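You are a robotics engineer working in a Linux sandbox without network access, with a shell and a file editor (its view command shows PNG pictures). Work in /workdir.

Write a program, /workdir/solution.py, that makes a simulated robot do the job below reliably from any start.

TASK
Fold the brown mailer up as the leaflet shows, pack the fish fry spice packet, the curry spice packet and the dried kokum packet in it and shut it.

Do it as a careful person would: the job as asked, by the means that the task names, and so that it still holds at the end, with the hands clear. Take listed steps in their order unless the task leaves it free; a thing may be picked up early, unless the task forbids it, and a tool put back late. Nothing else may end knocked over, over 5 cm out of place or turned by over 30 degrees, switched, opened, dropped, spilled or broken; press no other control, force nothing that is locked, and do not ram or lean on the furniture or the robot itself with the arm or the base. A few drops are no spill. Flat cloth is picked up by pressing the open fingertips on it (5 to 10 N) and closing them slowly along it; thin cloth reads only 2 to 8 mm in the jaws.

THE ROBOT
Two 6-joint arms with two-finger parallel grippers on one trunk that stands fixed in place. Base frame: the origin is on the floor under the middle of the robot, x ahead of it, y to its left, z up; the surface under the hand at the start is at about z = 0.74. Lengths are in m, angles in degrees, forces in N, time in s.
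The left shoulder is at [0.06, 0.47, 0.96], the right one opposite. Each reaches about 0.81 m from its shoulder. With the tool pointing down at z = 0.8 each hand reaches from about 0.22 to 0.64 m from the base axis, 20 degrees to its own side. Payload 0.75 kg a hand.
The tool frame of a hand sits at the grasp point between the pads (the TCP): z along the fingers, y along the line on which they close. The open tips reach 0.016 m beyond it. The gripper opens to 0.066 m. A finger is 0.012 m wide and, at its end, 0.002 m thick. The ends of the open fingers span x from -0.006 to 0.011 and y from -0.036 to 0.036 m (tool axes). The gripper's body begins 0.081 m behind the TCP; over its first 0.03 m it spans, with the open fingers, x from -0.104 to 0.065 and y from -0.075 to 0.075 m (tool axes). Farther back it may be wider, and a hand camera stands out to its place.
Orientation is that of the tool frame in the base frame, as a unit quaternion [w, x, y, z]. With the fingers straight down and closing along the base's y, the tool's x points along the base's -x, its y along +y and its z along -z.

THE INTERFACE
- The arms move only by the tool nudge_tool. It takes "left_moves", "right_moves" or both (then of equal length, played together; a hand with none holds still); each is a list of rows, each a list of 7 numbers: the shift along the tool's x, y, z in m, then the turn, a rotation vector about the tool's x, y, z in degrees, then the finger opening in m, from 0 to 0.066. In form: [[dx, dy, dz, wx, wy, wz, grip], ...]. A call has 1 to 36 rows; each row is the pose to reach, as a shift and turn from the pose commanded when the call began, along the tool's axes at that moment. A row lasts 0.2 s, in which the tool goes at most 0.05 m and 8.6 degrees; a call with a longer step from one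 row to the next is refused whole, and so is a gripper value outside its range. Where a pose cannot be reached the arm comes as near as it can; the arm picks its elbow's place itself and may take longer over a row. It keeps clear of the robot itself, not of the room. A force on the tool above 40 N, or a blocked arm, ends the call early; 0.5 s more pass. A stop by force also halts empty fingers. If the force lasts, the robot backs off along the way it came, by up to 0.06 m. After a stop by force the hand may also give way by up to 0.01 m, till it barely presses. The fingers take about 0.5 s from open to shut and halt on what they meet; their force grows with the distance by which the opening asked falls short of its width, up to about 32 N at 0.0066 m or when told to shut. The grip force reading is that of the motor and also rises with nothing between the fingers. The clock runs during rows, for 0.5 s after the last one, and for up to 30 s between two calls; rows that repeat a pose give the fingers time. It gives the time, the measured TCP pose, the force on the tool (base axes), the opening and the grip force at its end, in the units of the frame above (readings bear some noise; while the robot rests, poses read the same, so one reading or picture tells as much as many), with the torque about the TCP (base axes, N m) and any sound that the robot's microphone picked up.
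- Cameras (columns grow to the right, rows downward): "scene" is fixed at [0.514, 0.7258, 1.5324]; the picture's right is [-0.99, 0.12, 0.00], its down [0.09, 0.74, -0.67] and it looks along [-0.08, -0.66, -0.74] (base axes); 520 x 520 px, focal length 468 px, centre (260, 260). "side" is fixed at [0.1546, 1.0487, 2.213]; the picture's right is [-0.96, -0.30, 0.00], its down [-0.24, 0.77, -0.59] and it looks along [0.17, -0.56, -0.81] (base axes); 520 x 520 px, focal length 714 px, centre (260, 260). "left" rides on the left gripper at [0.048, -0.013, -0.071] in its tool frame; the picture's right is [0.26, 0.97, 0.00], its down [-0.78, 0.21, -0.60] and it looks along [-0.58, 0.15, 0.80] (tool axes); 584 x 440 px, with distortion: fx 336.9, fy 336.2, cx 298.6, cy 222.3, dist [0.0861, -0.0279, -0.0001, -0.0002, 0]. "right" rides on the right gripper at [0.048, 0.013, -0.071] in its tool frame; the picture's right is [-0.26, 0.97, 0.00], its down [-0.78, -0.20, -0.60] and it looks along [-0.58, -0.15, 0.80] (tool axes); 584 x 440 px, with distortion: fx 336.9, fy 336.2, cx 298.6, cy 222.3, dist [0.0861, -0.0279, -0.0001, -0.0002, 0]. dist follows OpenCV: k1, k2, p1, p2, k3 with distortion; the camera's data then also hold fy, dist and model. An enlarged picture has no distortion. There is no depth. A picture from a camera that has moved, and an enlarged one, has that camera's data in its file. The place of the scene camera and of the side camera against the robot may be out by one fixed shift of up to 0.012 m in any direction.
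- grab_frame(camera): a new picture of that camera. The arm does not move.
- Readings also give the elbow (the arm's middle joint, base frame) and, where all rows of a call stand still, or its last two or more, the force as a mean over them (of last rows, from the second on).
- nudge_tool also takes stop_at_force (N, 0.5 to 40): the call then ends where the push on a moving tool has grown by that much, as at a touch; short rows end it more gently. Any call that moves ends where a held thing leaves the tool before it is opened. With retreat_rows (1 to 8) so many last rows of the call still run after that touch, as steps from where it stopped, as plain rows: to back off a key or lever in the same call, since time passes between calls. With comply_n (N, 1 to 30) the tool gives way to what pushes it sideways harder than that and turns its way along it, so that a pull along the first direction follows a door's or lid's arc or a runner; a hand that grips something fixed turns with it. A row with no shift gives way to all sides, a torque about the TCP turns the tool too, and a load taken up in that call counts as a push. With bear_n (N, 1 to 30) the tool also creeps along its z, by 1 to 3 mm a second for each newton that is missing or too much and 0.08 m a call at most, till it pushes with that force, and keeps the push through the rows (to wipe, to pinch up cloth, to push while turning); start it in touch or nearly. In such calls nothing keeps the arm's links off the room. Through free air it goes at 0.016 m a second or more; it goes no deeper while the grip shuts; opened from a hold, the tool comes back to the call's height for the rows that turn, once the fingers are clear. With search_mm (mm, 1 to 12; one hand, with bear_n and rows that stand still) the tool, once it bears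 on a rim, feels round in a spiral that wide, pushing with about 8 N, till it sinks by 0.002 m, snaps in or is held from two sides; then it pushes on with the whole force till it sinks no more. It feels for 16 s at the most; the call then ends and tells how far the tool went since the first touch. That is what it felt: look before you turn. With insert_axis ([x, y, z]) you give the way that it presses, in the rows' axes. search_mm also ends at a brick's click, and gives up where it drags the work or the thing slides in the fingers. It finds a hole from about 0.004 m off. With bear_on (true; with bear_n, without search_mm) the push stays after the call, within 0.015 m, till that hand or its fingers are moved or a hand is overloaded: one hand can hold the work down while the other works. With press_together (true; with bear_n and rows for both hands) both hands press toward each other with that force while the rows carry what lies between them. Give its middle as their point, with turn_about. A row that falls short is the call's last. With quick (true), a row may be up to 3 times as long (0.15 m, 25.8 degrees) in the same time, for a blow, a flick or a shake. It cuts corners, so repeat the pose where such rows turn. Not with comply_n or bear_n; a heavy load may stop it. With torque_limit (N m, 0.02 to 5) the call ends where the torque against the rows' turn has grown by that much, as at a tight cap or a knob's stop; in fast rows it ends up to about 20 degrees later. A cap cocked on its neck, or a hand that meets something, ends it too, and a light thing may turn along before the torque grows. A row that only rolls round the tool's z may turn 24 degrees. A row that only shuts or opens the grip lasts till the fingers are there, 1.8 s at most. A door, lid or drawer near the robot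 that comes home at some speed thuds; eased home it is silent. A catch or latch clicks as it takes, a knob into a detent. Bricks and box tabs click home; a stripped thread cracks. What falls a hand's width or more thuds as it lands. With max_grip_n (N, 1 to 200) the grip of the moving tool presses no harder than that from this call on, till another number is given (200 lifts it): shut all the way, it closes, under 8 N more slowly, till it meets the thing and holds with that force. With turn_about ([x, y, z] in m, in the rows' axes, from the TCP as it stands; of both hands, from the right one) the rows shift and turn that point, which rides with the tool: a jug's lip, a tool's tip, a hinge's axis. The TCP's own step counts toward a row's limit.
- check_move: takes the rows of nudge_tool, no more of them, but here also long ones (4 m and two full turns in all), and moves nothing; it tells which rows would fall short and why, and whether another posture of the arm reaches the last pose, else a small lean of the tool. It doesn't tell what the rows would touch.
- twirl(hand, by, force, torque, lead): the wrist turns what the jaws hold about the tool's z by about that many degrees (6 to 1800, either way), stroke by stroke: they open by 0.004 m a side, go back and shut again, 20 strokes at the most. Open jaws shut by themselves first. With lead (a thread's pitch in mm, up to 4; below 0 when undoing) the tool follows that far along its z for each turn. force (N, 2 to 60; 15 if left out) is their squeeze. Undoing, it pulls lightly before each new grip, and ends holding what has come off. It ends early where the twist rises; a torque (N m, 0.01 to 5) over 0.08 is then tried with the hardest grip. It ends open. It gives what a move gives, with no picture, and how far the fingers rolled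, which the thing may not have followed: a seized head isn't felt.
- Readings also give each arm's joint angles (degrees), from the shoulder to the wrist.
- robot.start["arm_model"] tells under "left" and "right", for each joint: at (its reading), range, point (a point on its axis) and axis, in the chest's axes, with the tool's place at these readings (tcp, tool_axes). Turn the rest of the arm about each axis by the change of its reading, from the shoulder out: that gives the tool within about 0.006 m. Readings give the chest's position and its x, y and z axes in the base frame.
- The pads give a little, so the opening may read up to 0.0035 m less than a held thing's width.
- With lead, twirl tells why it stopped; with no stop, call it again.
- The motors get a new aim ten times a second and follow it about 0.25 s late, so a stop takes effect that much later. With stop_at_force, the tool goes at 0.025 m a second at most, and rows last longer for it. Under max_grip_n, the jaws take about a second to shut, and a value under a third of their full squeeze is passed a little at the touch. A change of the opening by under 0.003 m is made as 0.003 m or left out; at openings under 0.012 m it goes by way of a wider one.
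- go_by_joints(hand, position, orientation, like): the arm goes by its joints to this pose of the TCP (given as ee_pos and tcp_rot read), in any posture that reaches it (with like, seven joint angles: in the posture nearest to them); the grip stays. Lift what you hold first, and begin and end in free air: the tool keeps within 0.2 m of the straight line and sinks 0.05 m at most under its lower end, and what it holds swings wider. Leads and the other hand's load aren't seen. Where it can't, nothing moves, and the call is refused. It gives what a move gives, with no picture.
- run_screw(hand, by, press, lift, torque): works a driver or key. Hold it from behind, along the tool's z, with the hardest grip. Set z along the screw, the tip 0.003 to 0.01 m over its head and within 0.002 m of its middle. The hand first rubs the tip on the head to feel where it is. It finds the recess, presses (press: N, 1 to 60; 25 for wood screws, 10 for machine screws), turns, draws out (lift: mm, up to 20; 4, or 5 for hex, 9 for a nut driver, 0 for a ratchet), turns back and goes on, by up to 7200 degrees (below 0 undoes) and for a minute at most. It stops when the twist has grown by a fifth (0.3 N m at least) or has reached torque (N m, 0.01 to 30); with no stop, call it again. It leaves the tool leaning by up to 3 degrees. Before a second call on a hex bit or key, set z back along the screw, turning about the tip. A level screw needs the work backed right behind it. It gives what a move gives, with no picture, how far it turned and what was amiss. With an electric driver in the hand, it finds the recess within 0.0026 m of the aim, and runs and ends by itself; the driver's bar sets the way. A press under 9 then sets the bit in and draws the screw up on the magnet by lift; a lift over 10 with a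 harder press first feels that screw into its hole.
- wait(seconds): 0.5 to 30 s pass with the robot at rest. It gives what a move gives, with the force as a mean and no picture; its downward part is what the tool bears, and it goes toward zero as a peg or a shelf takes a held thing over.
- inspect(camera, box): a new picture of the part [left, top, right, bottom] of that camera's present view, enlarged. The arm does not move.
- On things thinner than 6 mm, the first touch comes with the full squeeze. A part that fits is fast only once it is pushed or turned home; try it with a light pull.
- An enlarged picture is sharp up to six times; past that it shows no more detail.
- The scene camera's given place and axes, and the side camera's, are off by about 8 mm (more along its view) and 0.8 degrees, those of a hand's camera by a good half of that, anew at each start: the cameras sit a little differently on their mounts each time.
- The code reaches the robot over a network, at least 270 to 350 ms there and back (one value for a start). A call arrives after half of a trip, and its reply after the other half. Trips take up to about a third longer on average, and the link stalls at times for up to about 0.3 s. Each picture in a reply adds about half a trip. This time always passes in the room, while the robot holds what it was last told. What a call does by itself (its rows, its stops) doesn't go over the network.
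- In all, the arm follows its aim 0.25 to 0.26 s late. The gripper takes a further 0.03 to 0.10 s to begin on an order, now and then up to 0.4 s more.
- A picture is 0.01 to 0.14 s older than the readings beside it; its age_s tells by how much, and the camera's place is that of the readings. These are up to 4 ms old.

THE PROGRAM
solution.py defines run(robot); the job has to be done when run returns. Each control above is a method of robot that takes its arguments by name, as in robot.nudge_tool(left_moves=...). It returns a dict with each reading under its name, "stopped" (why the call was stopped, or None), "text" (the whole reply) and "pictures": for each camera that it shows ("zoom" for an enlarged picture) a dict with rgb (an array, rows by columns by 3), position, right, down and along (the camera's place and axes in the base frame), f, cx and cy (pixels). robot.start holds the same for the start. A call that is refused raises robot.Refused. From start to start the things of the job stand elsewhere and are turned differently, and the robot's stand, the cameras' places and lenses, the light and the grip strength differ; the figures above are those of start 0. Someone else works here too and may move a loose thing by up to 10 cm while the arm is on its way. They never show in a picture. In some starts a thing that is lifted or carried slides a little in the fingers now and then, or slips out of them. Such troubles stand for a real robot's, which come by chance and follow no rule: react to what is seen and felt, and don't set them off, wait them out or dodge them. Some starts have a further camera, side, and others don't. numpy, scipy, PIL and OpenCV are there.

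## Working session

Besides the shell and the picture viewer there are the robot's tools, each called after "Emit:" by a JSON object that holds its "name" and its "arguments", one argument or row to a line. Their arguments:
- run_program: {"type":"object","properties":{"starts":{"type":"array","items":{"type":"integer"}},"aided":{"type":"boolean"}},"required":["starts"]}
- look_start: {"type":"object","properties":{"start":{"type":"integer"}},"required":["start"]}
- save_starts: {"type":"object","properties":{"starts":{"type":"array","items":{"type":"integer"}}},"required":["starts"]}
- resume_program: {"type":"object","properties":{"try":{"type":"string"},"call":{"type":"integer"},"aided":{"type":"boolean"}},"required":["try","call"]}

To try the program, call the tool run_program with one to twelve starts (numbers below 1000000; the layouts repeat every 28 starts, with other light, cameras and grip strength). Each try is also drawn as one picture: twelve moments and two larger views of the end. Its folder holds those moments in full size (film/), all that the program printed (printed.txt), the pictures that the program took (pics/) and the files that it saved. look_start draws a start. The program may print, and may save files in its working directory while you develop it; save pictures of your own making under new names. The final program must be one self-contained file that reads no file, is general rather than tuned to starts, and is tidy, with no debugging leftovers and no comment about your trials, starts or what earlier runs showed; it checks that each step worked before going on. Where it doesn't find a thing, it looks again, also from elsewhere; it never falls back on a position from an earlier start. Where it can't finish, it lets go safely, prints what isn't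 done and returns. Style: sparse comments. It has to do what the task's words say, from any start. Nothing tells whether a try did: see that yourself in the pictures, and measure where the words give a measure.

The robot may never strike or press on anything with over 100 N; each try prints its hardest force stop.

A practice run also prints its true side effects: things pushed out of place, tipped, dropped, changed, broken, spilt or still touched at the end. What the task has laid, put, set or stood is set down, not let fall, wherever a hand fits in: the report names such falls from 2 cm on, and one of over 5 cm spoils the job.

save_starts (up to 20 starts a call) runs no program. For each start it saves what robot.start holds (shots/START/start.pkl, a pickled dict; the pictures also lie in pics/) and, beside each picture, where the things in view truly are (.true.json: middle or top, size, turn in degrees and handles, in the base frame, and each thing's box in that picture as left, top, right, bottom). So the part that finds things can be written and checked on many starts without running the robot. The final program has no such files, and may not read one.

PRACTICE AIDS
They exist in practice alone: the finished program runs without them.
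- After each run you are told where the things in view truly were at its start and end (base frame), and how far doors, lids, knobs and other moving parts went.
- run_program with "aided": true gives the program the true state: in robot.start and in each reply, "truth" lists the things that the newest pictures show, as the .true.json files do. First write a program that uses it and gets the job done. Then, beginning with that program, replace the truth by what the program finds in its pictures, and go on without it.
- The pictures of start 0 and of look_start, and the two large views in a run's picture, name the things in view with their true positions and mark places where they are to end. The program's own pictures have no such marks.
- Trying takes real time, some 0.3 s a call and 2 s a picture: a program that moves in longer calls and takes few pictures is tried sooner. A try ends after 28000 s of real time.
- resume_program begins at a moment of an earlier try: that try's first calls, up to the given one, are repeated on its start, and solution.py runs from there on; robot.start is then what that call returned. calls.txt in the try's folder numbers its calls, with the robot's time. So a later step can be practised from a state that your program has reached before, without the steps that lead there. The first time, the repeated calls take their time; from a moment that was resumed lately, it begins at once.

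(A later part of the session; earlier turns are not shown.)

```bash
cd /workdir; sed -n 310,395p src/m_steps.py; cat src/z_dev.py mk.sh nt lg zm
```

```text
    def roll_over(self, arm, *stations):
        """Roll a side wall over its ears, ending with the fingers astride it."""
        path = self.rolling(arm, [*stations, (70, 65, 15, 0.05), (85, 80, 5, OPEN), (90, 100, 0, OPEN),
                                  (90, 120, 0, 0.056), (90, 140, 0, 0.044), (90, 160, 0, 0.028)])
        start = path[0][0] + self.towards(arm, (0, 0.012, 0.002))
        arm.travel((start + UP * 0.06, *path[0][1:]))
        arm.go((start, *path[0][1:]))
        arm.go(*path, step=0.012)
        self.mark('rolled')  #dev

    def fork(self, arm, upper, lower, height):
        """Pose with one fingertip on a side wall's top and the other against its inner wall."""
        across = np.array([0.042, upper - lower, 0.022])
        width = np.linalg.norm(across)
        y = across / width
        z = rot(y * np.radians(25)) @ np.cross(y, [0, -1, 0])
        z /= np.linalg.norm(z)
        return self.at(arm, (0.034, upper, height), np.column_stack([np.cross(y, z), y, z]), width, 1)

    def drag_home(self, arm):
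        """Pinch a rolled wall low down, then push its inner wall outward and drag it down with one fingertip."""
        arm.go(self.astride(arm, 0.1, 0.03, 0.04), self.astride(arm, 0.1, 0.013, 0.04), step=0.008)
        arm.go(self.astride(arm, 0.1, 0.014), dwell=0.6)
        self.m(arm, 'pinched')  #dev
        offset = np.clip((arm.read()[0] - arm.aim[0]) @ self.towards(arm, (0, 1, 0)), -0.003, 0.003)
        arm.go(self.astride(arm, 0.0955 + offset, 0.02, 0.02, -1), step=0.003)
        arm.go(self.astride(arm, 0.099 + offset, 0.02, 0.02, -1), push=self.towards(arm, (0, 3, 0)), step=0.001)
        self.m(arm, 'pushed')  #dev
        arm.go(self.astride(arm, 0.099 + offset, 0.012, 0.02, -1), push=self.towards(arm, (0, 3, -4)), step=0.001)
        self.m(arm, 'dragged')  #dev
        arm.go(self.astride(arm, 0.09 + offset, 0.014, 0.02, -1), self.astride(arm, 0.09, 0.03, 0.02, -1),
               self.astride(arm, 0.09, 0.06, 0.05, -1), step=0.012)
        return offset

    def press_home(self, arm, upper, offset):
        """Press a rolled wall's top down while the other finger holds its inner wall closed."""
        def push(outward, down):
            return self.towards(arm, (0, outward, -down))

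        hover = self.fork(arm, upper + offset, 0.091 + offset, 0.089)
        arm.go(hover, push=push(3.5, 0), step=0.012)
        self.m(arm, 'hover')  #dev
        arm.go(self.fork(arm, upper + offset, 0.091 + offset, 0.081), push=push(4, 4), step=0.002)
        self.m(arm, 'landed')  #dev
        for lower in (0.0925 + offset, 0.0955 + offset):
            arm.go(self.fork(arm, 0.1 + offset, lower, 0.08), push=push(4, 5), step=0.001, turn=2)
            self.m(arm, 'closed')  #dev
            arm.go(self.fork(arm, 0.1 + offset, lower, 0.075), push=push(7, 24), step=0.0008, dwell=0.4)
            self.m(arm, 'pressed')  #dev
            if self.rig.clicks or arm.tip(1)[2] < TABLE + 0.07:
                break
        arm.go(hover, step=0.004)
        arm.go(self.astride(arm, 0.09, 0.06, 0.05, -1), step=0.012)

    def m(self, arm, t):  #dev
        R = rot_z(-self.scene.pose[2]); o = self.place([0, 0, 0])  #dev
        self.mark('%s up %s low %s F %s click %d' % (t, (R @ (arm.tip(1) - o) * 1e3).round(1), (R @ (arm.tip(-1) - o) * 1e3).round(1), arm.force().round(), self.rig.clicks))  #dev

    def latch(self, arm):
        """Work a rolled wall's tab into its slot, until it clicks."""
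        self.rig.clicks = 0
        for upper in (0.103, 0.105, 0.101):
            offset = self.drag_home(arm)
            if not self.rig.clicks:
                self.press_home(arm, upper, offset)
            if self.rig.clicks:
                name = arm.name[0]
                self.scene.expect(0.5, **{name + 'out': 90, name + 'top': 82, name + 'in': 97.5, name + 'fe': 89.5, name + 'be': 89.5})
                self.scene.expect(1, front=89, back=88.5)
                return
        raise Trouble(f'the {arm.name} side wall does not latch')

    def left_side(self):
        arm = self.left
        self.look(arm, (0, 0.17, 0), -80, 35, 0.27)
        self.lift_flap(['ltop', 'lin'], (-0.026, 0.2555), 0.0757, 70)
        self.roll_over(arm, (0, 26, 30, 0), (0, 40, 30, 0), (0, 55, 30, 0), (25, 60, 30, 0), (50, 60, 25, 0.02))

    def left_latch(self):
        self.latch(self.left)
        self.left.go(self.left.shifted(UP * 0.04), self.left.shifted(self.towards(self.left, (0, 0.04, 0.06))))
        self.right.go(self.right.shifted(grip=0.03))
        self.right.go(self.right.shifted(-0.09 * self.right.aim[1][:, 2]))

    def take_wall(self):
        """Take the mailer by its finished left wall."""
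import pickle, sys, traceback, base64
np.set_printoptions(precision=4,suppress=True,linewidth=200)
LOG=open('log.txt','w'); NOTE=open('notes.txt','w'); SHOTS=[]; CALLS=[]; T={}; SEEN=[]; BEFORE=[]; CHECK={}
SHORT={'front wall':'front','back wall':'back','lid':'lid','tuck flap':'tuck'}
for _s in('left','right'): SHORT.update({f'{_s} {a}':_s[0]+b for a,b in(('front ear','fe'),('back ear','be'),('outer wall','out'),('wall top','top'),('inner wall','in'),('lid wing','wing'))})
KNOWN={'stopped','text','clock','chest position','chest axes','pictures','truth','stops so far'}
def say(*a): print(*a,file=LOG,flush=True)
def note(*a): say('##',*a); print(*a,file=NOTE,flush=True)
def absorb(r):
    if r.get('truth'): SEEN[:]=[]
    for t in r.get('truth') or []:
        n=t['name'].replace('brown mailer ',''); n=SHORT.get(n,n); T[n]=t; SEEN.append(n)
def tangles(): return ' '.join('%s=%.0f'%(n,T[n]['now']) for n in sorted(SEEN) if abs(T[n].get('now',0))>1.5)
def tframe():
    m=T['brown mailer']; return np.array([*m['centre'][:2],TABLE]),(m['yaw']+90+90)%180-90
def tbox(): return '%.0f %.0f %.0f %.0f/%.0f'%(*(np.array(T['brown mailer']['centre'])-[0,0,.7415])*1e3,tframe()[1],T['brown mailer'].get('tilt',0)) if 'brown mailer' in SEEN else ''
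def tfind(k): return next((t for n,t in T.items() if n.startswith(k) and n in SEEN),None)
def terr(k,x):
    t=tfind(k); return '?' if t is None else '%.0f %.0f %.0f %.0f'%(*(x[:3]-t['centre'])*1e3,(x[3]-t['yaw']+90)%180-90)
def tpack(k):
    t=tfind(k)
    if t is None or 'brown mailer' not in T: return ''
    c,y=tframe(); return 'in box %s yaw %.0f tilt %.0f'%((rot_z(-y)@(t['centre']-c)*1e3).round(),(t['yaw']-y)%180,t['tilt'])
class Spy:
    def __init__(s,robot): s.r=robot; s.start=robot.start; s.Refused=robot.Refused; s.last=robot.start; absorb(robot.start)
    def __getattr__(s,name):
        def call(**k):
            r=getattr(s.r,name)(**k); absorb(r); d={a:b for a,b in r.items() if a not in('pictures','text')}; d['call']=(name,k); CALLS.append(d)
            if 'left_ee_pos' in r: s.last=d
            for p in r.get('pictures',{}).values(): SHOTS.append(dict(cam=k.get('camera'),box=k.get('box'),pic=p,r={a:b for a,b in s.last.items() if a!='pictures'},n=len(CALLS),T={n:T[n] for n in SEEN}))
            return r
        return call
def _log(s,arms):
    r=s.state
    for a in arms: say(len(CALLS),'%.0fs'%r['clock'],a.name[0],(a.read()[0]*1e3).round().astype(int),((a.read()[0]-a.aim[0])*1e3).round().astype(int),'F',a.force().round().astype(int),'w%.1f'%(a.width()*1e3),r['stopped'] or '',*[f'{k}: {v}' for k,v in r.items() if k not in KNOWN and not k.startswith(('left','right'))],'|',tbox(),tangles())
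    for k,v in r.items():
        if 'out of reach' in k: note(len(CALLS),'REACH',k[:5],v[:150])
Rig.log=_log
def _mark(s,tag,cam=None):
    if cam: s.rig.robot.grab_frame(camera=cam)
    note(len(CALLS),tag,'|',tbox(),tangles())
Job.mark=_mark
def _report(s,arm):
    d=(s.pose-[*tframe()[0][:2],tframe()[1]])*[1e3,1e3,1] if 'brown mailer' in SEEN else s.pose*[1e3,1e3,1]; sd=np.sqrt(np.diag(s.cov))[33:]
    A=[f"{n}={a:.0f}"+(f"({T[n]['now']:.0f})" if n in SEEN else '')+('?'*int(e>3)) for (n,a),e in zip(s.angles.items(),sd) if abs(a)>2.5 or n in SEEN and abs(T[n]['now'])>2.5]
    note(len(CALLS),'look',arm.name[0],'/'.join(map(str,s.scores)),'%.0f %.0f %.1f'%tuple(d),*A)
Scene.report=_report
def zoom(job,cam='side',size=.22):
    P=job.pics; cam=cam if cam in P else 'scene'; c=P[cam]; d=job.place([0,0,.06])-c['position']; z=d@c['along']; u=c['f']*(d@c['right'])/z+c['cx']; v=c['f']*(d@c['down'])/z+c['cy']; w=min(250,c['f']*size/z)
    u=np.clip(u,w,520-w); v=np.clip(v,w,520-w); job.rig.robot.inspect(camera=cam,box=[int(u-w),int(v-w),int(u+w),int(v+w)])
def _plain(o): return {k:v for k,v in vars(o).items() if k not in('rig','scene','left','right','picture','mounted','robot','latest')}
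def checkpoint(j,name):
    st={k:v for k,v in j.rig.state.items() if k not in('pictures','text','truth','arm_model')}
    CHECK[name]=pickle.dumps(dict(n=len(CALLS),job=_plain(j),scene=_plain(j.scene),left=_plain(j.left),right=_plain(j.right),state=st,mounted=[a.name for a in j.scene.mounted]))
    pickle.dump(CHECK,open('check.pkl','wb')); note(len(CALLS),'%.0fs'%st['clock'],'>>',name)
WANT=dict(raise_back=dict(back=20),set_back=dict(back=65),lift_front=dict(front=14),raise_front=dict(front=65),left_ears=dict(lfe=75,lbe=75),left_side=dict(lout=75),left_latch=dict(ltop=70,back=85),
          right_ears=dict(rfe=75,rbe=75),raise_right=dict(rout=14),right_side=dict(rout=75),right_latch=dict(rtop=70),fold_tuck=dict(tuck=55),left_wing=dict(lwing=85),right_wing=dict(rwing=85),shut=dict(lid=85,tuck=80))
def run(robot):
    try:
        spy=Spy(robot); stages=[f for f in Job.STAGES]; names=[f.__name__ for f in stages]; first=0
        if RESUME:
            c=pickle.loads(base64.b64decode(RESUME[1])); spy.start=spy.last=c['state']; j=Job(spy); first=names.index(RESUME[0]); CALLS.extend([None]*c['n'])
            for o,k in((j,'job'),(j.scene,'scene'),(j.left,'left'),(j.right,'right')): vars(o).update(c[k])
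            j.scene.mounted={getattr(j,h) for h in c['mounted']}
        else: j=Job(spy); j.pics={k:{a:b for a,b in p.items() if a!='rgb'} for k,p in robot.start['pictures'].items()}
        for f in stages[first:]:
            checkpoint(j,f.__name__)
            if f.__name__==STOP: break
            f(j)
            bad=[(n,T[n]['now']) for n,lo in WANT.get(f.__name__,{}).items() if n in T and T[n]['now']<lo]
            if bad: zoom(j); checkpoint(j,'bad'); raise Exception(f'truth after {f.__name__}: {bad}')
        else: checkpoint(j,'end')
    except Exception as e:
        note('FAILED',repr(e)[:200],[(f.name,f.lineno) for f in traceback.extract_tb(e.__traceback__)][1:]); print('FAILED',repr(e)[:100]); zoom(j)
    finally: pickle.dump(SHOTS,open('shots.pkl','wb')); pickle.dump(CALLS,open('log.pkl','wb')); pickle.dump(BEFORE,open('before.pkl','wb'))
#!/usr/bin/env python3
# ./mk.sh [stop=STAGE] [from=RUNPREFIX:CHECKPOINT[:STAGE]]
import sys,glob,pickle,base64,ast
o=dict(a.split('=') for a in sys.argv[1:]); s=''.join(open(f).read() for f in sorted(glob.glob('/workdir/src/*.py'))); R=None
if 'from' in o:
    r,c,*st=o['from'].split(':'); d=sorted(glob.glob(f'/workdir/runs/{r}*'))[-1]; b=pickle.load(open(d+'/check.pkl','rb'))[c]; R=((st or [c])[0],base64.b64encode(b).decode()); print('resume',d.split('/')[-1],'call',pickle.loads(b)['n'])
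s+=f'STOP={o.get("stop")!r}\nRESUME={R!r}\n'; ast.parse(s); open('/workdir/solution.py','w').write(s)
#!/bin/bash
for d in $(ls -d /workdir/runs/${1}* | tail -${2:-1}); do echo "== $(basename $d)"; sed 's/  */ /g; s/\[ /[/g; s/ \]/]/g; s/\b0\./\./g' $d/notes.txt | cut -c1-260; done
#!/bin/bash
d=$(ls -d /workdir/runs/* | tail -1); [ -n "$2" ] && d=$(ls -d /workdir/runs/$2* | tail -1)
tail -n +${1:-1} $d/log.txt | sed 's/  */ /g; s/\[ /[/g; s/ \]/]/g; s/\b0\./\./g' | cut -c1-300
#!/usr/bin/env python3
# ./zm [runprefix] [first] [last]: zoom pictures of a run side by side
import sys,glob
from PIL import Image
a=sys.argv[1:]; d=sorted(glob.glob('/workdir/runs/'+(a[0] if a and a[0]!='l' else '')+'*'))[-1]
F=sorted(glob.glob(d+'/pics/*zoom.png')); F=F[int(a[1]) if len(a)>1 else -2:int(a[2]) if len(a)>2 else None]
w=min(520,1400//min(len(F),4)); n=min(len(F),4); m=Image.new('RGB',(w*n,w*((len(F)+n-1)//n)))
for i,f in enumerate(F): m.paste(Image.open(f).resize((w,w)),(w*(i%n),w*(i//n)))
m.save('/workdir/view/m1.png'); print(len(F))
```

```bash
cd /workdir; cat src/c_sight.py src/d_packets.py
```

```text
# ---------------------------------------------------------------- fitting shapes to pictures

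class Picture:
    """A camera picture as brightness and warmth of colour, with the dark robot masked out."""

    def __init__(self, shot):
        self.rgb = shot['rgb']
        self.place = np.array(shot['position'], float)
        self.axes = np.column_stack([shot['right'], shot['down'], shot['along']])
        self.focal = np.array([shot['f'], shot.get('fy', shot['f'])])
        self.centre = np.array([shot['cx'], shot['cy']]) - 0.5
        self.bend = shot.get('dist', (0, 0))[:2]
        self.logs = np.log(cv2.GaussianBlur(self.rgb.astype(np.float32), (0, 0), 0.7) + 4)
        self.light = self.logs.mean(2)
        self.warm = self.logs[..., 0] - self.logs[..., 2]
        tint = np.maximum(0, cv2.GaussianBlur(self.warm, (0, 0), 2) - np.percentile(self.warm, 20) - 0.05)
        dark = (self.light + 3 * tint < np.percentile(self.light, 75) - 0.9).astype(np.uint8)
        dark = cv2.morphologyEx(dark, cv2.MORPH_OPEN, np.ones((7, 7)))
        self.free = 1 - cv2.dilate(dark, np.ones((9, 9))).astype(np.float32)

    def pixels(self, points):
        """Where points given in the camera's axes appear."""
        flat = points[..., :2] / np.maximum(points[..., 2:], 1e-3)
        square = np.minimum((flat ** 2).sum(-1, keepdims=True), 1.5)
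        return flat * (1 + self.bend[0] * square + self.bend[1] * square ** 2) * self.focal + self.centre

    def hide(self, points):
        """Mask out a solid whose corners are given in the camera's axes."""
        hull = cv2.convexHull(self.pixels(points).round().astype(np.int32))
        cv2.fillConvexPoly(self.free, hull, 0)
        cv2.polylines(self.free, [hull], True, 0, 7)

    def sample(self, layer, pixels):
        flat = pixels.reshape(len(pixels), -1, 2).astype(np.float32)
        values = cv2.remap(layer, flat[..., 0], flat[..., 1], cv2.INTER_LINEAR)
        return values.reshape(pixels.shape[:-1] + layer.shape[2:])

    def across(self, ends, normals, offsets, *layers):
        """Mean profiles of the layers across line pieces."""
        line = ends[:, :1] + (ends[:, 1:] - ends[:, :1]) * np.linspace(0, 1, 9)[:, None]
        grid = line[:, :, None] + (offsets[..., None] * normals[:, None])[:, None]
        return [self.sample(layer, grid).mean(1) for layer in layers]


def drop(profiles, width):
    """Height of a downward step at each place of the profiles."""
    return -2.5 * width * gaussian_filter1d(profiles, width, axis=1, order=1)


def dip(profiles, width):
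    return 2.8 * width ** 2 * gaussian_filter1d(profiles, width, axis=1, order=2)


def peaks(scores, offsets, count=5):
    """Offsets and heights of each profile's highest peaks."""
    before, here, after = scores[:, :-2], scores[:, 1:-1], scores[:, 2:]
    heights = np.where((here > before) & (here >= after) & (before > 0) & (after > 0), here, 0)
    places = offsets[:, 1:-1] + (offsets[:, 1:2] - offsets[:, :1]) * (before - after) / np.minimum(
        2 * (before - 2 * here + after), -1e-6)
    best = np.argsort(-heights, 1)[:, :count]
    return np.take_along_axis(places, best, 1), np.take_along_axis(heights, best, 1)


def associate(slopes, places, odds, noise, mean, cov, beam=60):
    """Kalman filter over the pieces that follows the likeliest choices among their peaks."""
    means, covs, scores = mean[None], cov[None], np.zeros(1)
    for i in np.argsort(-odds.max(1) ** 2 / (odds.sum(1) + 1)):
        gains = covs @ slopes[i]
        spread = (gains @ slopes[i] + noise[i] ** 2)[:, None]
        errors = places[i] - (means @ slopes[i])[:, None]
        options = np.log(odds[i] + 1e-9) - errors ** 2 / (2 * spread) - np.log(2 * np.pi * spread) / 2
        options = np.column_stack([options, np.full(len(means), MISSED)])
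        settled = spread < 4 * noise[i] ** 2
        options[settled & (options < options.max(1, keepdims=True))] = -np.inf
        options += scores[:, None]
        best = np.argsort(-options.ravel())[:beam]
        parent, choice = np.divmod(best[options.ravel()[best] > options.max() - 25], options.shape[1])
        step = gains[parent] / spread[parent] * (choice < odds.shape[1])[:, None]
        means = means[parent] + step * errors[parent, choice % odds.shape[1]][:, None]
        covs = covs[parent] - step[:, :, None] * gains[parent][:, None]
        scores = options[parent, choice]
    return means[0], covs[0], scores[0]


MISSED = -0.7


def fit(picture, shape, mean, cov, limit=60, rounds=3):
    """Improve an estimate so that the shape's lines lie on those of the picture.

    shape(x) picks line pieces and returns a function that gives their ends in the camera's axes,
    a point on the inner side of each, and a function that rates profiles across them.
    """
    x, result = mean, (mean, cov, 0.0)
    for turn in range(rounds):
        ends_at, inner, rate = shape(x)
        points = ends_at(x)
        ends = picture.pixels(points)
        middle, run = ends.mean(1), ends[:, 1] - ends[:, 0]
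        length = np.linalg.norm(run, axis=1)
        normals = run[:, ::-1] * [1, -1] / (length[:, None] + 1e-9)
        normals *= np.where(((picture.pixels(inner) - middle) * normals).sum(1) > 0, -1, 1)[:, None]
        slopes = np.column_stack([((picture.pixels(ends_at(x + 1e-5 * e)).mean(1) - middle) * normals).sum(1) / 1e-5
                                  for e in np.eye(len(x))])
        doubt = np.sqrt(((slopes @ cov) * slopes).sum(1))
        reach = np.clip(3 * doubt, 5, limit) if turn < rounds - 1 else np.full(len(doubt), 5)
        spacing = np.clip(0.0008 * picture.focal[0] / np.maximum(points[:, :, 2].mean(1), 0.02), 1, 2.5)
        offsets = spacing[:, None] * np.arange(-reach.max() - 6, reach.max() + 7)
        scores, worth, noise = rate(ends, normals, offsets)
        scores = scores * (np.abs(offsets) < (reach + 3 * spacing)[:, None])
        places, heights = peaks(scores, offsets)
        odds = worth[:, None] * np.minimum(heights, 1.3) ** 2 * np.minimum(length / 15, 1)[:, None]
        use = (points[:, :, 2].min(1) > 0.03) & (length > 4) & (odds.max(1) > 0.5)
        if not use.any():
            break
        step, after, score = associate(slopes[use], places[use], odds[use], (noise * spacing)[use], mean - x, cov)
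        picture.shown = ends, normals, use, places, odds, slopes @ step  #dev
        x = x + step
        result = x, after, score
    return result


def cut_lines():
    """Short pieces of the blank's edges and creases: panel, both ends, outward direction, is a crease."""
    pieces = []
    for index, (name, (_, _, _, outline)) in enumerate(PANELS.items()):
        corners = np.array(outline)
        hinges = [(np.array(point), np.array(axis)) for other, (parent, point, axis, _) in PANELS.items()
                  if parent and name in (other, parent)]
        for a, b in zip(corners, np.roll(corners, -1, 0)):
            length = np.linalg.norm(b - a)
            way = (b - a) / length
            out = way[::-1] * [1, -1]
            out *= np.sign(out @ (a - corners.mean(0)))
            crease = [i for i, (point, axis) in enumerate(hinges) if abs(axis @ out) < 1e-6 and abs((a - point) @ out) < 1e-3]
            if length < 0.018 or crease and (name == 'base' or crease[0] > 0):
                continue
            cuts = np.linspace(0.003, length - 0.003, max(1, round(length / 0.024)) + 1)
            pieces += [(index, [a + way * s, a + way * t], out, bool(crease)) for s, t in zip(cuts, cuts[1:])]
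    base = list(PANELS).index('base')
    pieces += [(base, [(-0.009, y), (0.009, y)], (0, np.sign(y)), True) for y in (SLOT, -SLOT)]
    panel, ends, out, crease = map(np.array, zip(*pieces))
    return panel, np.pad(ends, ((0, 0), (0, 0), (0, 1))), np.pad(out, ((0, 0), (0, 1))), crease


SLOT = 0.0972
LINES = cut_lines()


def depths(rays, axes, shifts):
    """How far along the rays, in their own lengths, each panel is met."""
    result = np.full((len(PANELS), len(rays)), np.inf)
    for i, (_, _, _, outline) in enumerate(PANELS.values()):
        t = (shifts[i] @ axes[i][:, 2]) / (rays @ axes[i][:, 2] + 1e-12)
        local = ((rays * t[:, None] - shifts[i]) @ axes[i])[:, None, :2] - outline
        sides = np.roll(outline, -1, 0) - np.array(outline)
        turns = np.sign(sides[:, 0] * local[..., 1] - sides[:, 1] * local[..., 0])
        inside = (np.abs(turns.sum(1)) == len(outline)) & (t > 0)
        result[i, inside] = t[inside]
    return result


def mailer_shape(picture, placed, angles):
    """The mailer's visible lines; placed(x) gives each panel's axes and shift in the camera's axes."""
    def shape(x):
        panel, ends, out, crease = LINES
        bend = np.clip(np.r_[0, angles(x)][panel], -100, 100) * crease
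        axes, shifts = placed(x)
        middle = np.einsum('nij,nj->ni', axes[panel], ends.mean(1)) + shifts[panel]
        outward = np.einsum('nij,nj->ni', axes[panel], out)
        facing = -np.sign((axes[panel][:, :, 2] * middle).sum(1))
        distance = np.linalg.norm(middle, axis=1)
        seen = depths(middle, axes, shifts).min(0) > 1 - 0.005 / distance
        backed = np.isfinite(depths(middle + outward * 0.004, axes, shifts).min(0))
        slant = -(outward * middle).sum(1) / distance * ~crease
        mitre = UP - out * np.tan(np.radians(bend / 2))[:, None]
        pick = np.r_[np.flatnonzero(seen), np.flatnonzero(seen & (slant > 0.25))]
        cut = np.arange(len(pick)) >= seen.sum()
        side = np.where((slant[pick] > 0) & ~cut, -1, 1) * facing[pick]
        ends = ends[pick] + (side[:, None] * HALF * mitre[pick])[:, None]
        panel, crease, backed, bent = panel[pick], crease[pick], backed[pick], np.abs(bend[pick]) > 20

        def ends_at(y):
            axes, shifts = placed(y)
            return np.einsum('nij,nkj->nki', axes[panel], ends) + shifts[panel][:, None]

        def rate(pixels, normals, offsets):
            light, warm, free = picture.across(pixels, normals, offsets, picture.light, picture.warm, picture.free)
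            outline = (1.5 * drop(warm, 1.6) - 0.5 * drop(warm, 4.5)) / 0.18
            line = dip(light, 1.8) / np.where(crease, 0.06, 0.15)[:, None]
            step = drop(light, 1.2) / 0.2
            scores = np.select([kind[:, None] for kind in (cut, crease & bent, crease, backed)],
                               [0.6 * step, 0.5 * line + 1.5 * np.abs(step), line, np.maximum(line, np.abs(step))], outline)
            scores = scores * (minimum_filter1d(free, 5, axis=1) > 0.8)
            return scores, np.where(crease | backed | cut, 15, 40), np.where(backed & ~crease, 1.3, 0.9)

        return ends_at, (middle - outward * 0.004)[pick], rate
    return shape


def finger_edge(side, front, outer, back):
    """Point on one of an open finger's four long edges, so far back from its tip, in the tool's axes."""
    return [0.0075 + 0.215 * back if front else -0.002 - 0.346 * back,
            side * (0.0357 + 0.4 * back if outer else 0.033 + 0.092 * back), 0.016 - back]


def finger_shape(picture, seen):
    """The outline of the open fingers; seen(x, points) takes points from the tool's axes to the camera's."""
    ends = []
    for side in (1, -1):
        ends += [[finger_edge(side, edge, edge, back + step) for step in (0.001, 0.008)]
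                 for edge in (True, False) for back in (0, 0.008, 0.016, 0.024)]
        ends += [[(x + step, side * 0.033, 0.016) for step in (0, 0.0038)] for x in (-0.001, 0.0028)]
    ends = np.array(ends)
    back = 0.02 - ends[:, :, 2].mean(1)
    inner = np.column_stack([np.full(len(ends), 0.003), np.sign(ends[:, 0, 1]) * (0.034 + 0.2 * back), 0.016 - back])

    def rate(pixels, normals, offsets):
        light, = picture.across(pixels, normals, offsets, picture.light)
        within = ((pixels > 3) & (pixels < np.array(picture.light.shape[::-1]) - 4)).all((1, 2))
        return -drop(light, 1.0) / 0.7 * within[:, None], np.full(len(light), 60), np.full(len(light), 0.8)

    return lambda x: (lambda y: seen(y, ends), seen(x, inner), rate)


def find_blank(picture, place, axes):
    """The place and turn at which the flat blank's outline best matches a picture."""
    cell, first = 0.004, np.array([-0.2, -0.5])
    grid = np.stack(np.meshgrid(*(a + cell * np.arange(330) for a in first), [TABLE], indexing='ij'), -1)[:, :, 0]
    local = (grid - place) @ axes
    pixels = picture.pixels(local)
    warm = cv2.GaussianBlur(picture.sample(picture.warm, pixels), (0, 0), 1.5)
    free = cv2.erode(picture.sample(picture.free, pixels), np.ones((5, 5))) * (local[..., 2] > 0.1)
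    slope = np.stack(np.gradient(warm), -1)
    slope *= (free / np.maximum(np.linalg.norm(slope, axis=-1), 0.025))[..., None]
    slope = cv2.GaussianBlur(slope, (0, 0), 1)
    _, ends, out, crease = LINES
    flat = [np.array(a) for a in zip(*frames({}).values())]
    bare = ~crease & np.isinf(depths(ends.mean(1) + out * 0.004 - UP, flat[0], flat[1] - UP).min(0))
    best = (-np.inf, None)
    for yaw in range(-75, 76, 3):
        scores = np.zeros((170, 170))
        for point, normal in zip(ends.mean(1)[bare] @ rot_z(yaw).T, out[bare] @ rot_z(yaw).T):
            i, j = 80 + np.round(point[:2] / cell).astype(int)
            scores -= slope[i:i + 170, j:j + 170] @ normal[:2]
        if scores.max() > best[0]:
            best = (scores.max(), [*(first + cell * (80 + np.array(np.unravel_index(scores.argmax(), scores.shape)))), yaw])
    return best[1]


class Scene:
    """One joint estimate of the arms' and cameras' errors, the mailer's place and its creases' angles."""

    CREASES = list(PANELS)[1:]
    ARM = [0.4, 0.4, 0.5, 2.5, 2.5, 2.5] + [0.0025] * 3 + [0.005] * 3 + [0.005] * 3
    JITTER = [0.0008] * 3 + [0.003] * 3
    POSE = slice(30, 33)

    def __init__(self, rig):
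        self.rig = rig
        self.cov = np.diag(self.ARM * 2 + [1, 1, 90] + [0.2] * len(self.CREASES)) ** 2
        self.x = np.zeros(len(self.cov))
        self.mounted = set()

    @property
    def pose(self):
        return self.x[self.POSE].copy()

    @property
    def angles(self):
        return dict(zip(self.CREASES, self.x[33:]))

    def assume(self, index, value, doubt):
        self.x[index] = value
        self.cov[index] = self.cov[:, index] = 0
        self.cov[index, index] = doubt ** 2

    def expect(self, doubt, **angles):
        for name, angle in angles.items():
            self.assume(33 + self.CREASES.index(name), angle, doubt)

    def expect_pose(self, pose=None, shift=0.006, turn=2.5):
        for i, (value, doubt) in enumerate(zip(self.pose if pose is None else pose, (shift, shift, turn))):
            self.assume(30 + i, value, doubt)

    def camera(self, arm, picture):
        """Functions of the estimate: the camera's place and axes in the tool's frame and in the room."""
        p, axes = arm.reading()
        place, turned = axes.T @ (picture.place - p), axes.T @ picture.axes
        first = 0 if arm.side > 0 else 15

        def on_tool(x):
            return place + x[first + 9:first + 12], rot(x[first + 12:first + 15]) @ turned

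        def in_room(x):
            (p, axes), (c, view) = arm.read(x[first:first + 9]), on_tool(x)
            jitter = np.r_[x[len(self.x):], np.zeros(6)]
            return p + axes @ c + jitter[:3], rot(jitter[3:6]) @ axes @ view

        return on_tool, in_room

    def snap(self, arm):
        """Take a picture with the fingers open; the first ones also show how the camera sits on the hand."""
        picture = Picture(self.rig.robot.grab_frame(camera=arm.name)['pictures'][arm.name])
        on_tool, in_room = self.camera(arm, picture)

        def seen(x, points):
            place, axes = on_tool(x)
            return (points - place) @ axes

        if arm not in self.mounted:
            x, cov, score = fit(picture, finger_shape(picture, seen), self.x, self.cov)
            note(f'fingers {score:.0f}')  #dev
            if score > 25:
                self.x, self.cov = x, cov
                self.mounted.add(arm)
        for side in (1, -1):
            picture.hide(seen(self.x, np.array([finger_edge(side, front, outer, back) for front in (True, False)
                                                for outer in (True, False) for back in (0, 0.055)])))
        self.latest = picture, in_room
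        return self.latest

    def packet(self, name, height):
        """Fit a packet to the latest picture."""
        picture, in_room = self.latest
        return find_packet(picture, *in_room(self.x), name, height)

    def loosen(self):
        """Allow for the mailer having shifted and its raised panels having settled."""
        raised = [on(self.angles, name, *np.mean(PANELS[name][3], 0))[2] > 0.004 for name in self.CREASES]
        self.cov += np.diag(np.r_[np.zeros(30), 0.003, 0.003, 1, 3 * np.array(raised)]) ** 2

    def look(self, arm, search=False, needed=15, **guesses):
        """Fit the mailer to a new picture from this hand, and tell whether it was made out.

        Guesses give for some creases a row of angles to start from; the best fit counts.
        """
        picture, in_room = self.snap(arm)
        if search:
            self.expect_pose(find_blank(picture, *in_room(self.x)), 0.03, 4)

        def placed(x):
            place, axes = in_room(x)
            turn, origin = rot_z(x[32]), np.array([x[30], x[31], TABLE])
            turns, shifts = map(np.array, zip(*frames(dict(zip(self.CREASES, x[33:]))).values()))
            return axes.T @ turn @ turns, (shifts @ turn.T + origin - place) @ axes

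        n, fits = len(self.x), []
        BEFORE.append(dict(x=self.x.copy(), cov=self.cov.copy(), shot=len(SHOTS) - 1, guesses=guesses))  #dev
        for angles in zip(*guesses.values()) if guesses else [()]:
            self.expect(9, **dict(zip(guesses, angles)))
            fits.append(fit(picture, mailer_shape(picture, placed, lambda x: x[33:n]), np.r_[self.x, np.zeros(6)],
                            block_diag(self.cov, np.diag(self.JITTER) ** 2), 25 if search else 60))
            fits[-1] += (getattr(picture, 'shown', None),)  #dev
        self.scores = [round(f[2]) for f in fits]  #dev
        x, cov, score = max(fits, key=lambda result: result[2])[:3]
        self.picture, self.score, picture.shown = picture, score, max(fits, key=lambda result: result[2])[3]  #dev
        if score >= needed:
            self.x, self.cov = x[:n], cov[:n, :n]
            self.rig.left.error, self.rig.right.error = x[:9], x[15:24]
        self.report(arm)  #dev
        return score >= needed


# ---------------------------------------------------------------- the packets

PACKETS = {'fish fry': (1.15, 0.1), 'curry': (0.15, 1.6), 'dried kokum': (0.45, -0.6)}
PACKET = np.array([0.1, 0.056, 0.016])
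CORNERS = np.array([(x, y, z) for x in (-0.5, 0.5) for y in (-0.5, 0.5) for z in (-0.5, 0.5)]) * PACKET


def packet_outlines(picture, name):
    """Outline pixels of the largest patches that have a packet's colour."""
    chroma = -np.diff(picture.logs, axis=2)
    chroma -= np.median(chroma[picture.free > 0.5], 0)
    colour = np.array(PACKETS[name])
    along, aside = (chroma @ way / (colour @ colour) for way in (colour, colour[::-1] * [1, -1]))
    bright = picture.logs.max(2) > np.percentile(picture.light, 75) - 1.6
    mask = ((along > 0.45) & (np.abs(aside) < 0.4 * along) & bright).astype(np.uint8)
    mask = cv2.medianBlur(mask, 3)
    _, labels = cv2.connectedComponents(cv2.dilate(mask, np.ones((7, 7))))
    sizes = np.bincount(labels[mask > 0], minlength=1)
    for label in np.argsort(-sizes)[:3]:
        if sizes[label] > 150:
            hull = cv2.convexHull(cv2.findNonZero(mask * (labels == label)))
            filled = cv2.fillConvexPoly(np.zeros_like(mask), hull, 1)
            yield cv2.findContours(filled, cv2.RETR_EXTERNAL, cv2.CHAIN_APPROX_NONE)[0][0][:, 0].astype(float)


def find_packet(picture, place, axes, name, height):
    """A flat-lying packet's (x, y, z, yaw) and the share of its outline that fits."""
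    best = None, 0
    for outline in packet_outlines(picture, name):
        flat = first = (outline - picture.centre) / picture.focal
        for _ in range(3):
            flat = flat + first - (picture.pixels(np.c_[flat, np.ones(len(flat))]) - picture.centre) / picture.focal
        rays = np.c_[flat, np.ones(len(flat))] @ axes.T
        if rays[:, 2].max() > -0.2:
            continue
        ground = place + rays * ((height - place[2]) / rays[:, 2:])
        middle, sides, yaw = cv2.minAreaRect(ground[:, :2].astype(np.float32))
        if not (0.035 < max(sides) < 0.16 and 0.1 < middle[0] < 0.85 and abs(middle[1]) < 0.7):
            continue

        def misses(x):
            corners = picture.pixels((x[:3] + CORNERS @ rot_z(x[3]).T - place) @ axes)
            hull = corners[cv2.convexHull(corners.astype(np.float32), returnPoints=False)[:, 0]]
            edges = np.roll(hull, -1, 0) - hull
            lengths = np.linalg.norm(edges, axis=1)
            normals = edges[:, ::-1] * [1, -1] / lengths[:, None]
            return ((outline[:, None] - hull) * normals).sum(2).max(1) + 1, np.abs(edges).max(1).sum()

        for turn in (yaw, yaw + 90):
            x = least_squares(lambda x: np.r_[misses(x)[0], np.full(30, (x[2] - height) / 0.01)], [*middle, height, turn],
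                              x_scale=[0.001, 0.001, 0.002, 1], loss='cauchy', f_scale=1.5, max_nfev=30).x
            errors, perimeter = misses(x)
            share = (np.abs(errors) < 2.5).sum() / perimeter
            if share > best[1]:
                best = x, share
    return best
```

```bash
cd /workdir; sed -n 290,312p src/m_steps.py; ./nt 066_start0 | cut -c1-220
```

```text
        for end, name in ((1, arm.name[0] + 'be'), (-1, arm.name[0] + 'fe')):
            for _ in range(3):
                if self.fold_in(arm, np.array([end * 0.0515, 0.1, 0.014]), np.eye(3), -end, (0.03, 0.03)):
                    break
                self.look(arm, *view, **{name: (0, 40, 80)})
            else:
                raise Trouble(f'an ear on the {arm.name} does not fold in')
            self.scene.expect(2, **{name: 94})

    def left_ears(self):
        self.fold_ears(self.left, (0, 0.09, 0.03), -80, 40, 0.25)

    def rolling(self, arm, stations, depth=0.024):
        """Poses that lead an inner wall through stations (outer wall, knee, tilt, opening)."""
        return [self.pushing(arm, {'lout': out, 'ltop': knee / 4, 'lin': knee * 3 / 4}, 'lin', (-0.018, 0.2555), depth,
                             (-90, tilt), grip, -1, 6) for out, knee, tilt, grip in stations]

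    def astride(self, arm, y, z, grip=0.0, finger=0):
        return self.at(arm, (-0.018, y, z), rot_y(-6) @ tool(-90, 0, -90), grip, finger)

    def roll_over(self, arm, *stations):
        """Roll a side wall over its ears, ending with the fingers astride it."""
        path = self.rolling(arm, [*stations, (70, 65, 15, 0.05), (85, 80, 5, OPEN), (90, 100, 0, OPEN),
== 066_start0
0 0s >> find
fingers 49
3 look l 204 4 -4 -1.9
5 look l 134 4 -5 -.2
7 look l 116 5 -5 -.1
fingers 47
10 look r 163 2 1 -.0
12 look r 168 2 1 .1
12 18s >> square_up
19 look l 119 2 1 -.3
19 31s >> lift_wing
23 look l 126 2 2 -.4
28 pried -8.8/-1.4 -3.7/-1.4 26.9/50.4 | 337 245 0 0/0 lwing=53
31 look l 44/47 2 1 -.5 lwing=22(23)
32 52s >> raise_back
36 look l 51 1 2 -.5 lwing=22(23)
39 pinched 1.8 | 337 244 -1 0/0 lwing=45
40 farthest | 333 245 -1 2/0 back=90 lwing=10
46 look l 119/126/128 1 3 -.3 back=40(40) lwing=3?
46 77s >> move_out
53 look l 113 2 2 .0 back=37
60 look l 136 2 1 -.6 back=37 lbe=3(0)
60 105s >> set_back
64 look l 135 2 2 -.6 back=37(37) lbe=3
67 pinched 1.8 | 391 245 -1 -6/0 back=38 lwing=22
69 farthest | 384 249 -1 -2/0 back=147 lbe=-28 lid=-62 lwing=-18 rbe=-28 rwing=-18
75 look l 136/139/140 1 1 -.1 back=77(77) lid=-29(-29) lbe=-15 lwing=10(-4)? rbe=-13(-12) rwing=-5(-7)
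76 138s >> lift_front
81 look l 145 2 1 -.1 back=79(77) lid=-31(-29) lbe=-16? lwing=18? rbe=-12(-12) rwing=-6(-7)
86 pried -7.8/-.7 -4.1/-.5 28.2/42.0 | 387 243 -1 -4/0 back=77 lfe=63 rbe=-12 rwing=-7
89 look l 104/118 3 1 .0 back=78(77) lid=-32(-30) tuck=-3? lfe=30(29) lbe=-17? lwing=-8 rbe=-12(-12) rwing=-6(-7)
92 pinched 2.0 | 387 243 -1 -4/0 back=77 lfe=51 rbe=-12 rwing=-7
93 farthest | 393 243 2 -6/2 back=77 front=36 lbe=-12 lfe=46 rbe=-12 rout=2
98 look l 133/133 1 1 -.4 front=17(16) back=77(77) lid=-30(-30) tuck=-4? lfe=30(30) lbe=-15 lwing=-8? rbe=-12(-12) rwing=-6(-7)
98 177s >> raise_front
102 look l 150 1 1 -.3 front=17(16) back=77(77) lid=-30(-30) tuck=-6? lfe=30(30) lbe=-15 lwing=-8? rbe=-13(-12) rwing=-6(-7)
105 REACH left row 17 (row 17: joint 6 at its end (1 is at the shoulder); short by .008 m and 8.0 degrees)
106 front held | 406 238 1 -9/1 back=77 front=124 lbe=-12 lfe=7 lid=-30 rbe=-12 rout=2 rwing=-6
jump left True [21. -2. 21.]
112 look l 73/51/67/55 -1 2 -.1 front=17? back=77(76) lid=-31(-30) lfe=-3(19)? lbe=-15 lwing=-8? rfe=-9(-1)? rbe=-13(-12) rwing=-6(-6)
113 208s >> hold_front
119 look l 17 1 -13 2.5 front=77(55) back=70(70) lid=-30 lfe=-8(19) lbe=-16? lwing=-8? rfe=-9(-1)? rbe=-9(-12) rwing=-5(-6)
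119 220s >> left_ears
122 flap pinched .0 | 395 269 0 -29/0 back=69 lbe=-12 lfe=19 lwing=-3 rbe=-12
123 flap free | 397 269 -1 -30/0 lbe=-12 lfe=19 lwing=-3 rbe=-12
125 look l 5/10/11 -8 -4 9.5 front=77(55)? back=70(70)? lid=-30? lfe=-8(19)? lbe=80? lwing=-8? rfe=-9(-1)? rbe=-9(-12)? rwing=-5(-6)?
128 flap pinched .0 | 397 269 -1 -30/0 back=70 lbe=-12 lfe=19 lwing=-3 rbe=-12
129 flap free | 397 269 -1 -30/0 lbe=-12 lfe=19 lwing=-3 rbe=-12
131 look l 88/62/76 2 -0 .3 front=74(55) back=69(70) lid=-32 lfe=-9(19)? lbe=-7 lwing=-8? rbe=-14(-12) rwing=-5(-6)
134 flap pinched 1.8 | 399 236 0 -19/0 back=90 front=56 lbe=-10 lwing=-2 rbe=-12
135 flap free | 399 236 -1 -19/0 back=80 front=56 lbe=-10 lwing=-2 rbe=-12
137 look l -26/-18/-15 -0 33 -10.7 front=74(56)? back=69(80)? lid=-32? lfe=-9? lbe=80? lwing=-8(-2)? rbe=-14(-12)? rwing=-5(-6)?
FAILED Trouble('an ear on the left does not fold in') [('left_ears', 1055), ('fold_ears', 1051)]
```

```bash
cd /workdir; ./nt 066_start5 | cut -c1-220 | tail -32; ./lg 1 066_start5 | tail -12
```

```text
7 look l 82 -0 8 1.3
fingers 45
10 look r 157 0 5 1.3
12 look r 154 1 5 1.1
12 18s >> square_up
19 look l 116 0 4 .6
26 look l 119 1 4 1.2
26 45s >> lift_wing
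30 look l 122 1 4 1.2
35 pried -7.2/1.2 1.6/2.1 43.4/47.7 | 343 249 0 -1/0 lwing=11
38 look l 47/44 0 2 .5 lwing=4(11)
43 pried -8.7/1.0 2.9/1.4 39.4/47.7 | 345 250 1 -2/1 lwing=65
46 look l 42/50 1 3 .5 lwing=30(30)
47 79s >> raise_back
51 look l 52 1 3 .3 lwing=30(30)
54 pinched 1.9 | 345 249 -1 -2/0 lwing=45
55 farthest | 344 249 -1 -2/0 back=92 lwing=11
61 look l 103/109/115 0 4 1.3 back=44(42)
61 104s >> move_out
68 look l 103 1 4 1.3 back=40
68 118s >> set_back
72 look l 105 1 5 1.4 back=39(39) lbe=-3 rwing=3(1)
75 pinched 1.9 | 381 250 -1 -4/0 back=38 lwing=22
77 farthest | 376 253 -1 0/0 back=150 lbe=-38 lid=-63 lwing=-16 rbe=-37 rwing=-21
83 look l 126/133/134 1 3 1.0 back=77(77) lid=-29(-30) lbe=-21 lwing=5(-4)? rbe=-18(-18) rwing=-8(-9)
84 151s >> lift_front
jump right False [3. 2. 10.]
90 look l 131 2 4 .9 back=79(77) lid=-33(-30) lbe=-22? lwing=13? rbe=-19(-18) rwing=-8(-9)
95 pried -8.3/1.1 1.6/1.9 27.6/44.1 | 375 248 -1 0/0 back=77 lfe=63 rbe=-18 rwing=-9
97 REACH left row 6 (row 6: the arm would meet the robot's body; short by .009 m and 4.0 degrees)
jump left True [6. -4. -.]
FAILED Refused('it found no way there; nothing moved') [('lift_front', 994), ('lift_flap', 877), ('look', 791), ('travel', 221), ('travel', 281), ('jump', 227), ('call', 1451), ('call', 67), ('_answer', 53)]
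## 90 look l 131 2 4 .9 back=79(77) lid=-33(-30) lbe=-22? lwing=13? rbe=-19(-18) rwing=-8(-9)
91 162s l [296 383 831] [1 1 1] F [-2 1 1] w65.7 | 376 250 -1 -1/0 back=77 rbe=-18 rwing=-9
92 164s l [296 380 768] [1 0 0] F [2 0 1] w65.7 | 376 250 -1 -1/0 back=77 rbe=-18 rwing=-9
93 165s l [295 380 761] [-1 1 1] F [-2 2 17] w65.7 | 376 250 -1 -1/0 back=77 rbe=-18 rwing=-9
94 167s l [293 370 762] [-2 -2 1] F [-4 8 0] w66.1 | 376 249 -1 -1/0 back=77 rbe=-18 rwing=-9
95 170s l [293 343 804] [-3 2 -1] F [-2 5 4] w66.1 | 375 248 -1 0/0 back=77 lfe=63 rbe=-18 rwing=-9
## 95 pried -8.3/1.1 1.6/1.9 27.6/44.1 | 375 248 -1 0/0 back=77 lfe=63 rbe=-18 rwing=-9
96 171s l [295 366 825] [-1 0 0] F [2 0 -1] w65.7 | 375 248 -1 0/0 back=77 lfe=29 rbe=-18 rwing=-9
97 173s l [228 451 841] [6 -4 0] F [3 -1 0] w65.7 | 375 248 -1 0/0 back=77 lfe=29 lid=-30 rbe=-18 rwing=-9
## 97 REACH left row 6 (row 6: the arm would meet the robot's body; short by .009 m and 4.0 degrees)
## jump left True [6. -4. -.]
## FAILED Refused('it found no way there; nothing moved') [('lift_front', 994), ('lift_flap', 877), ('look', 791), ('travel', 221), ('travel', 281), ('jump', 227), ('call', 1451), ('call', 67), ('_answer', 53)]
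```

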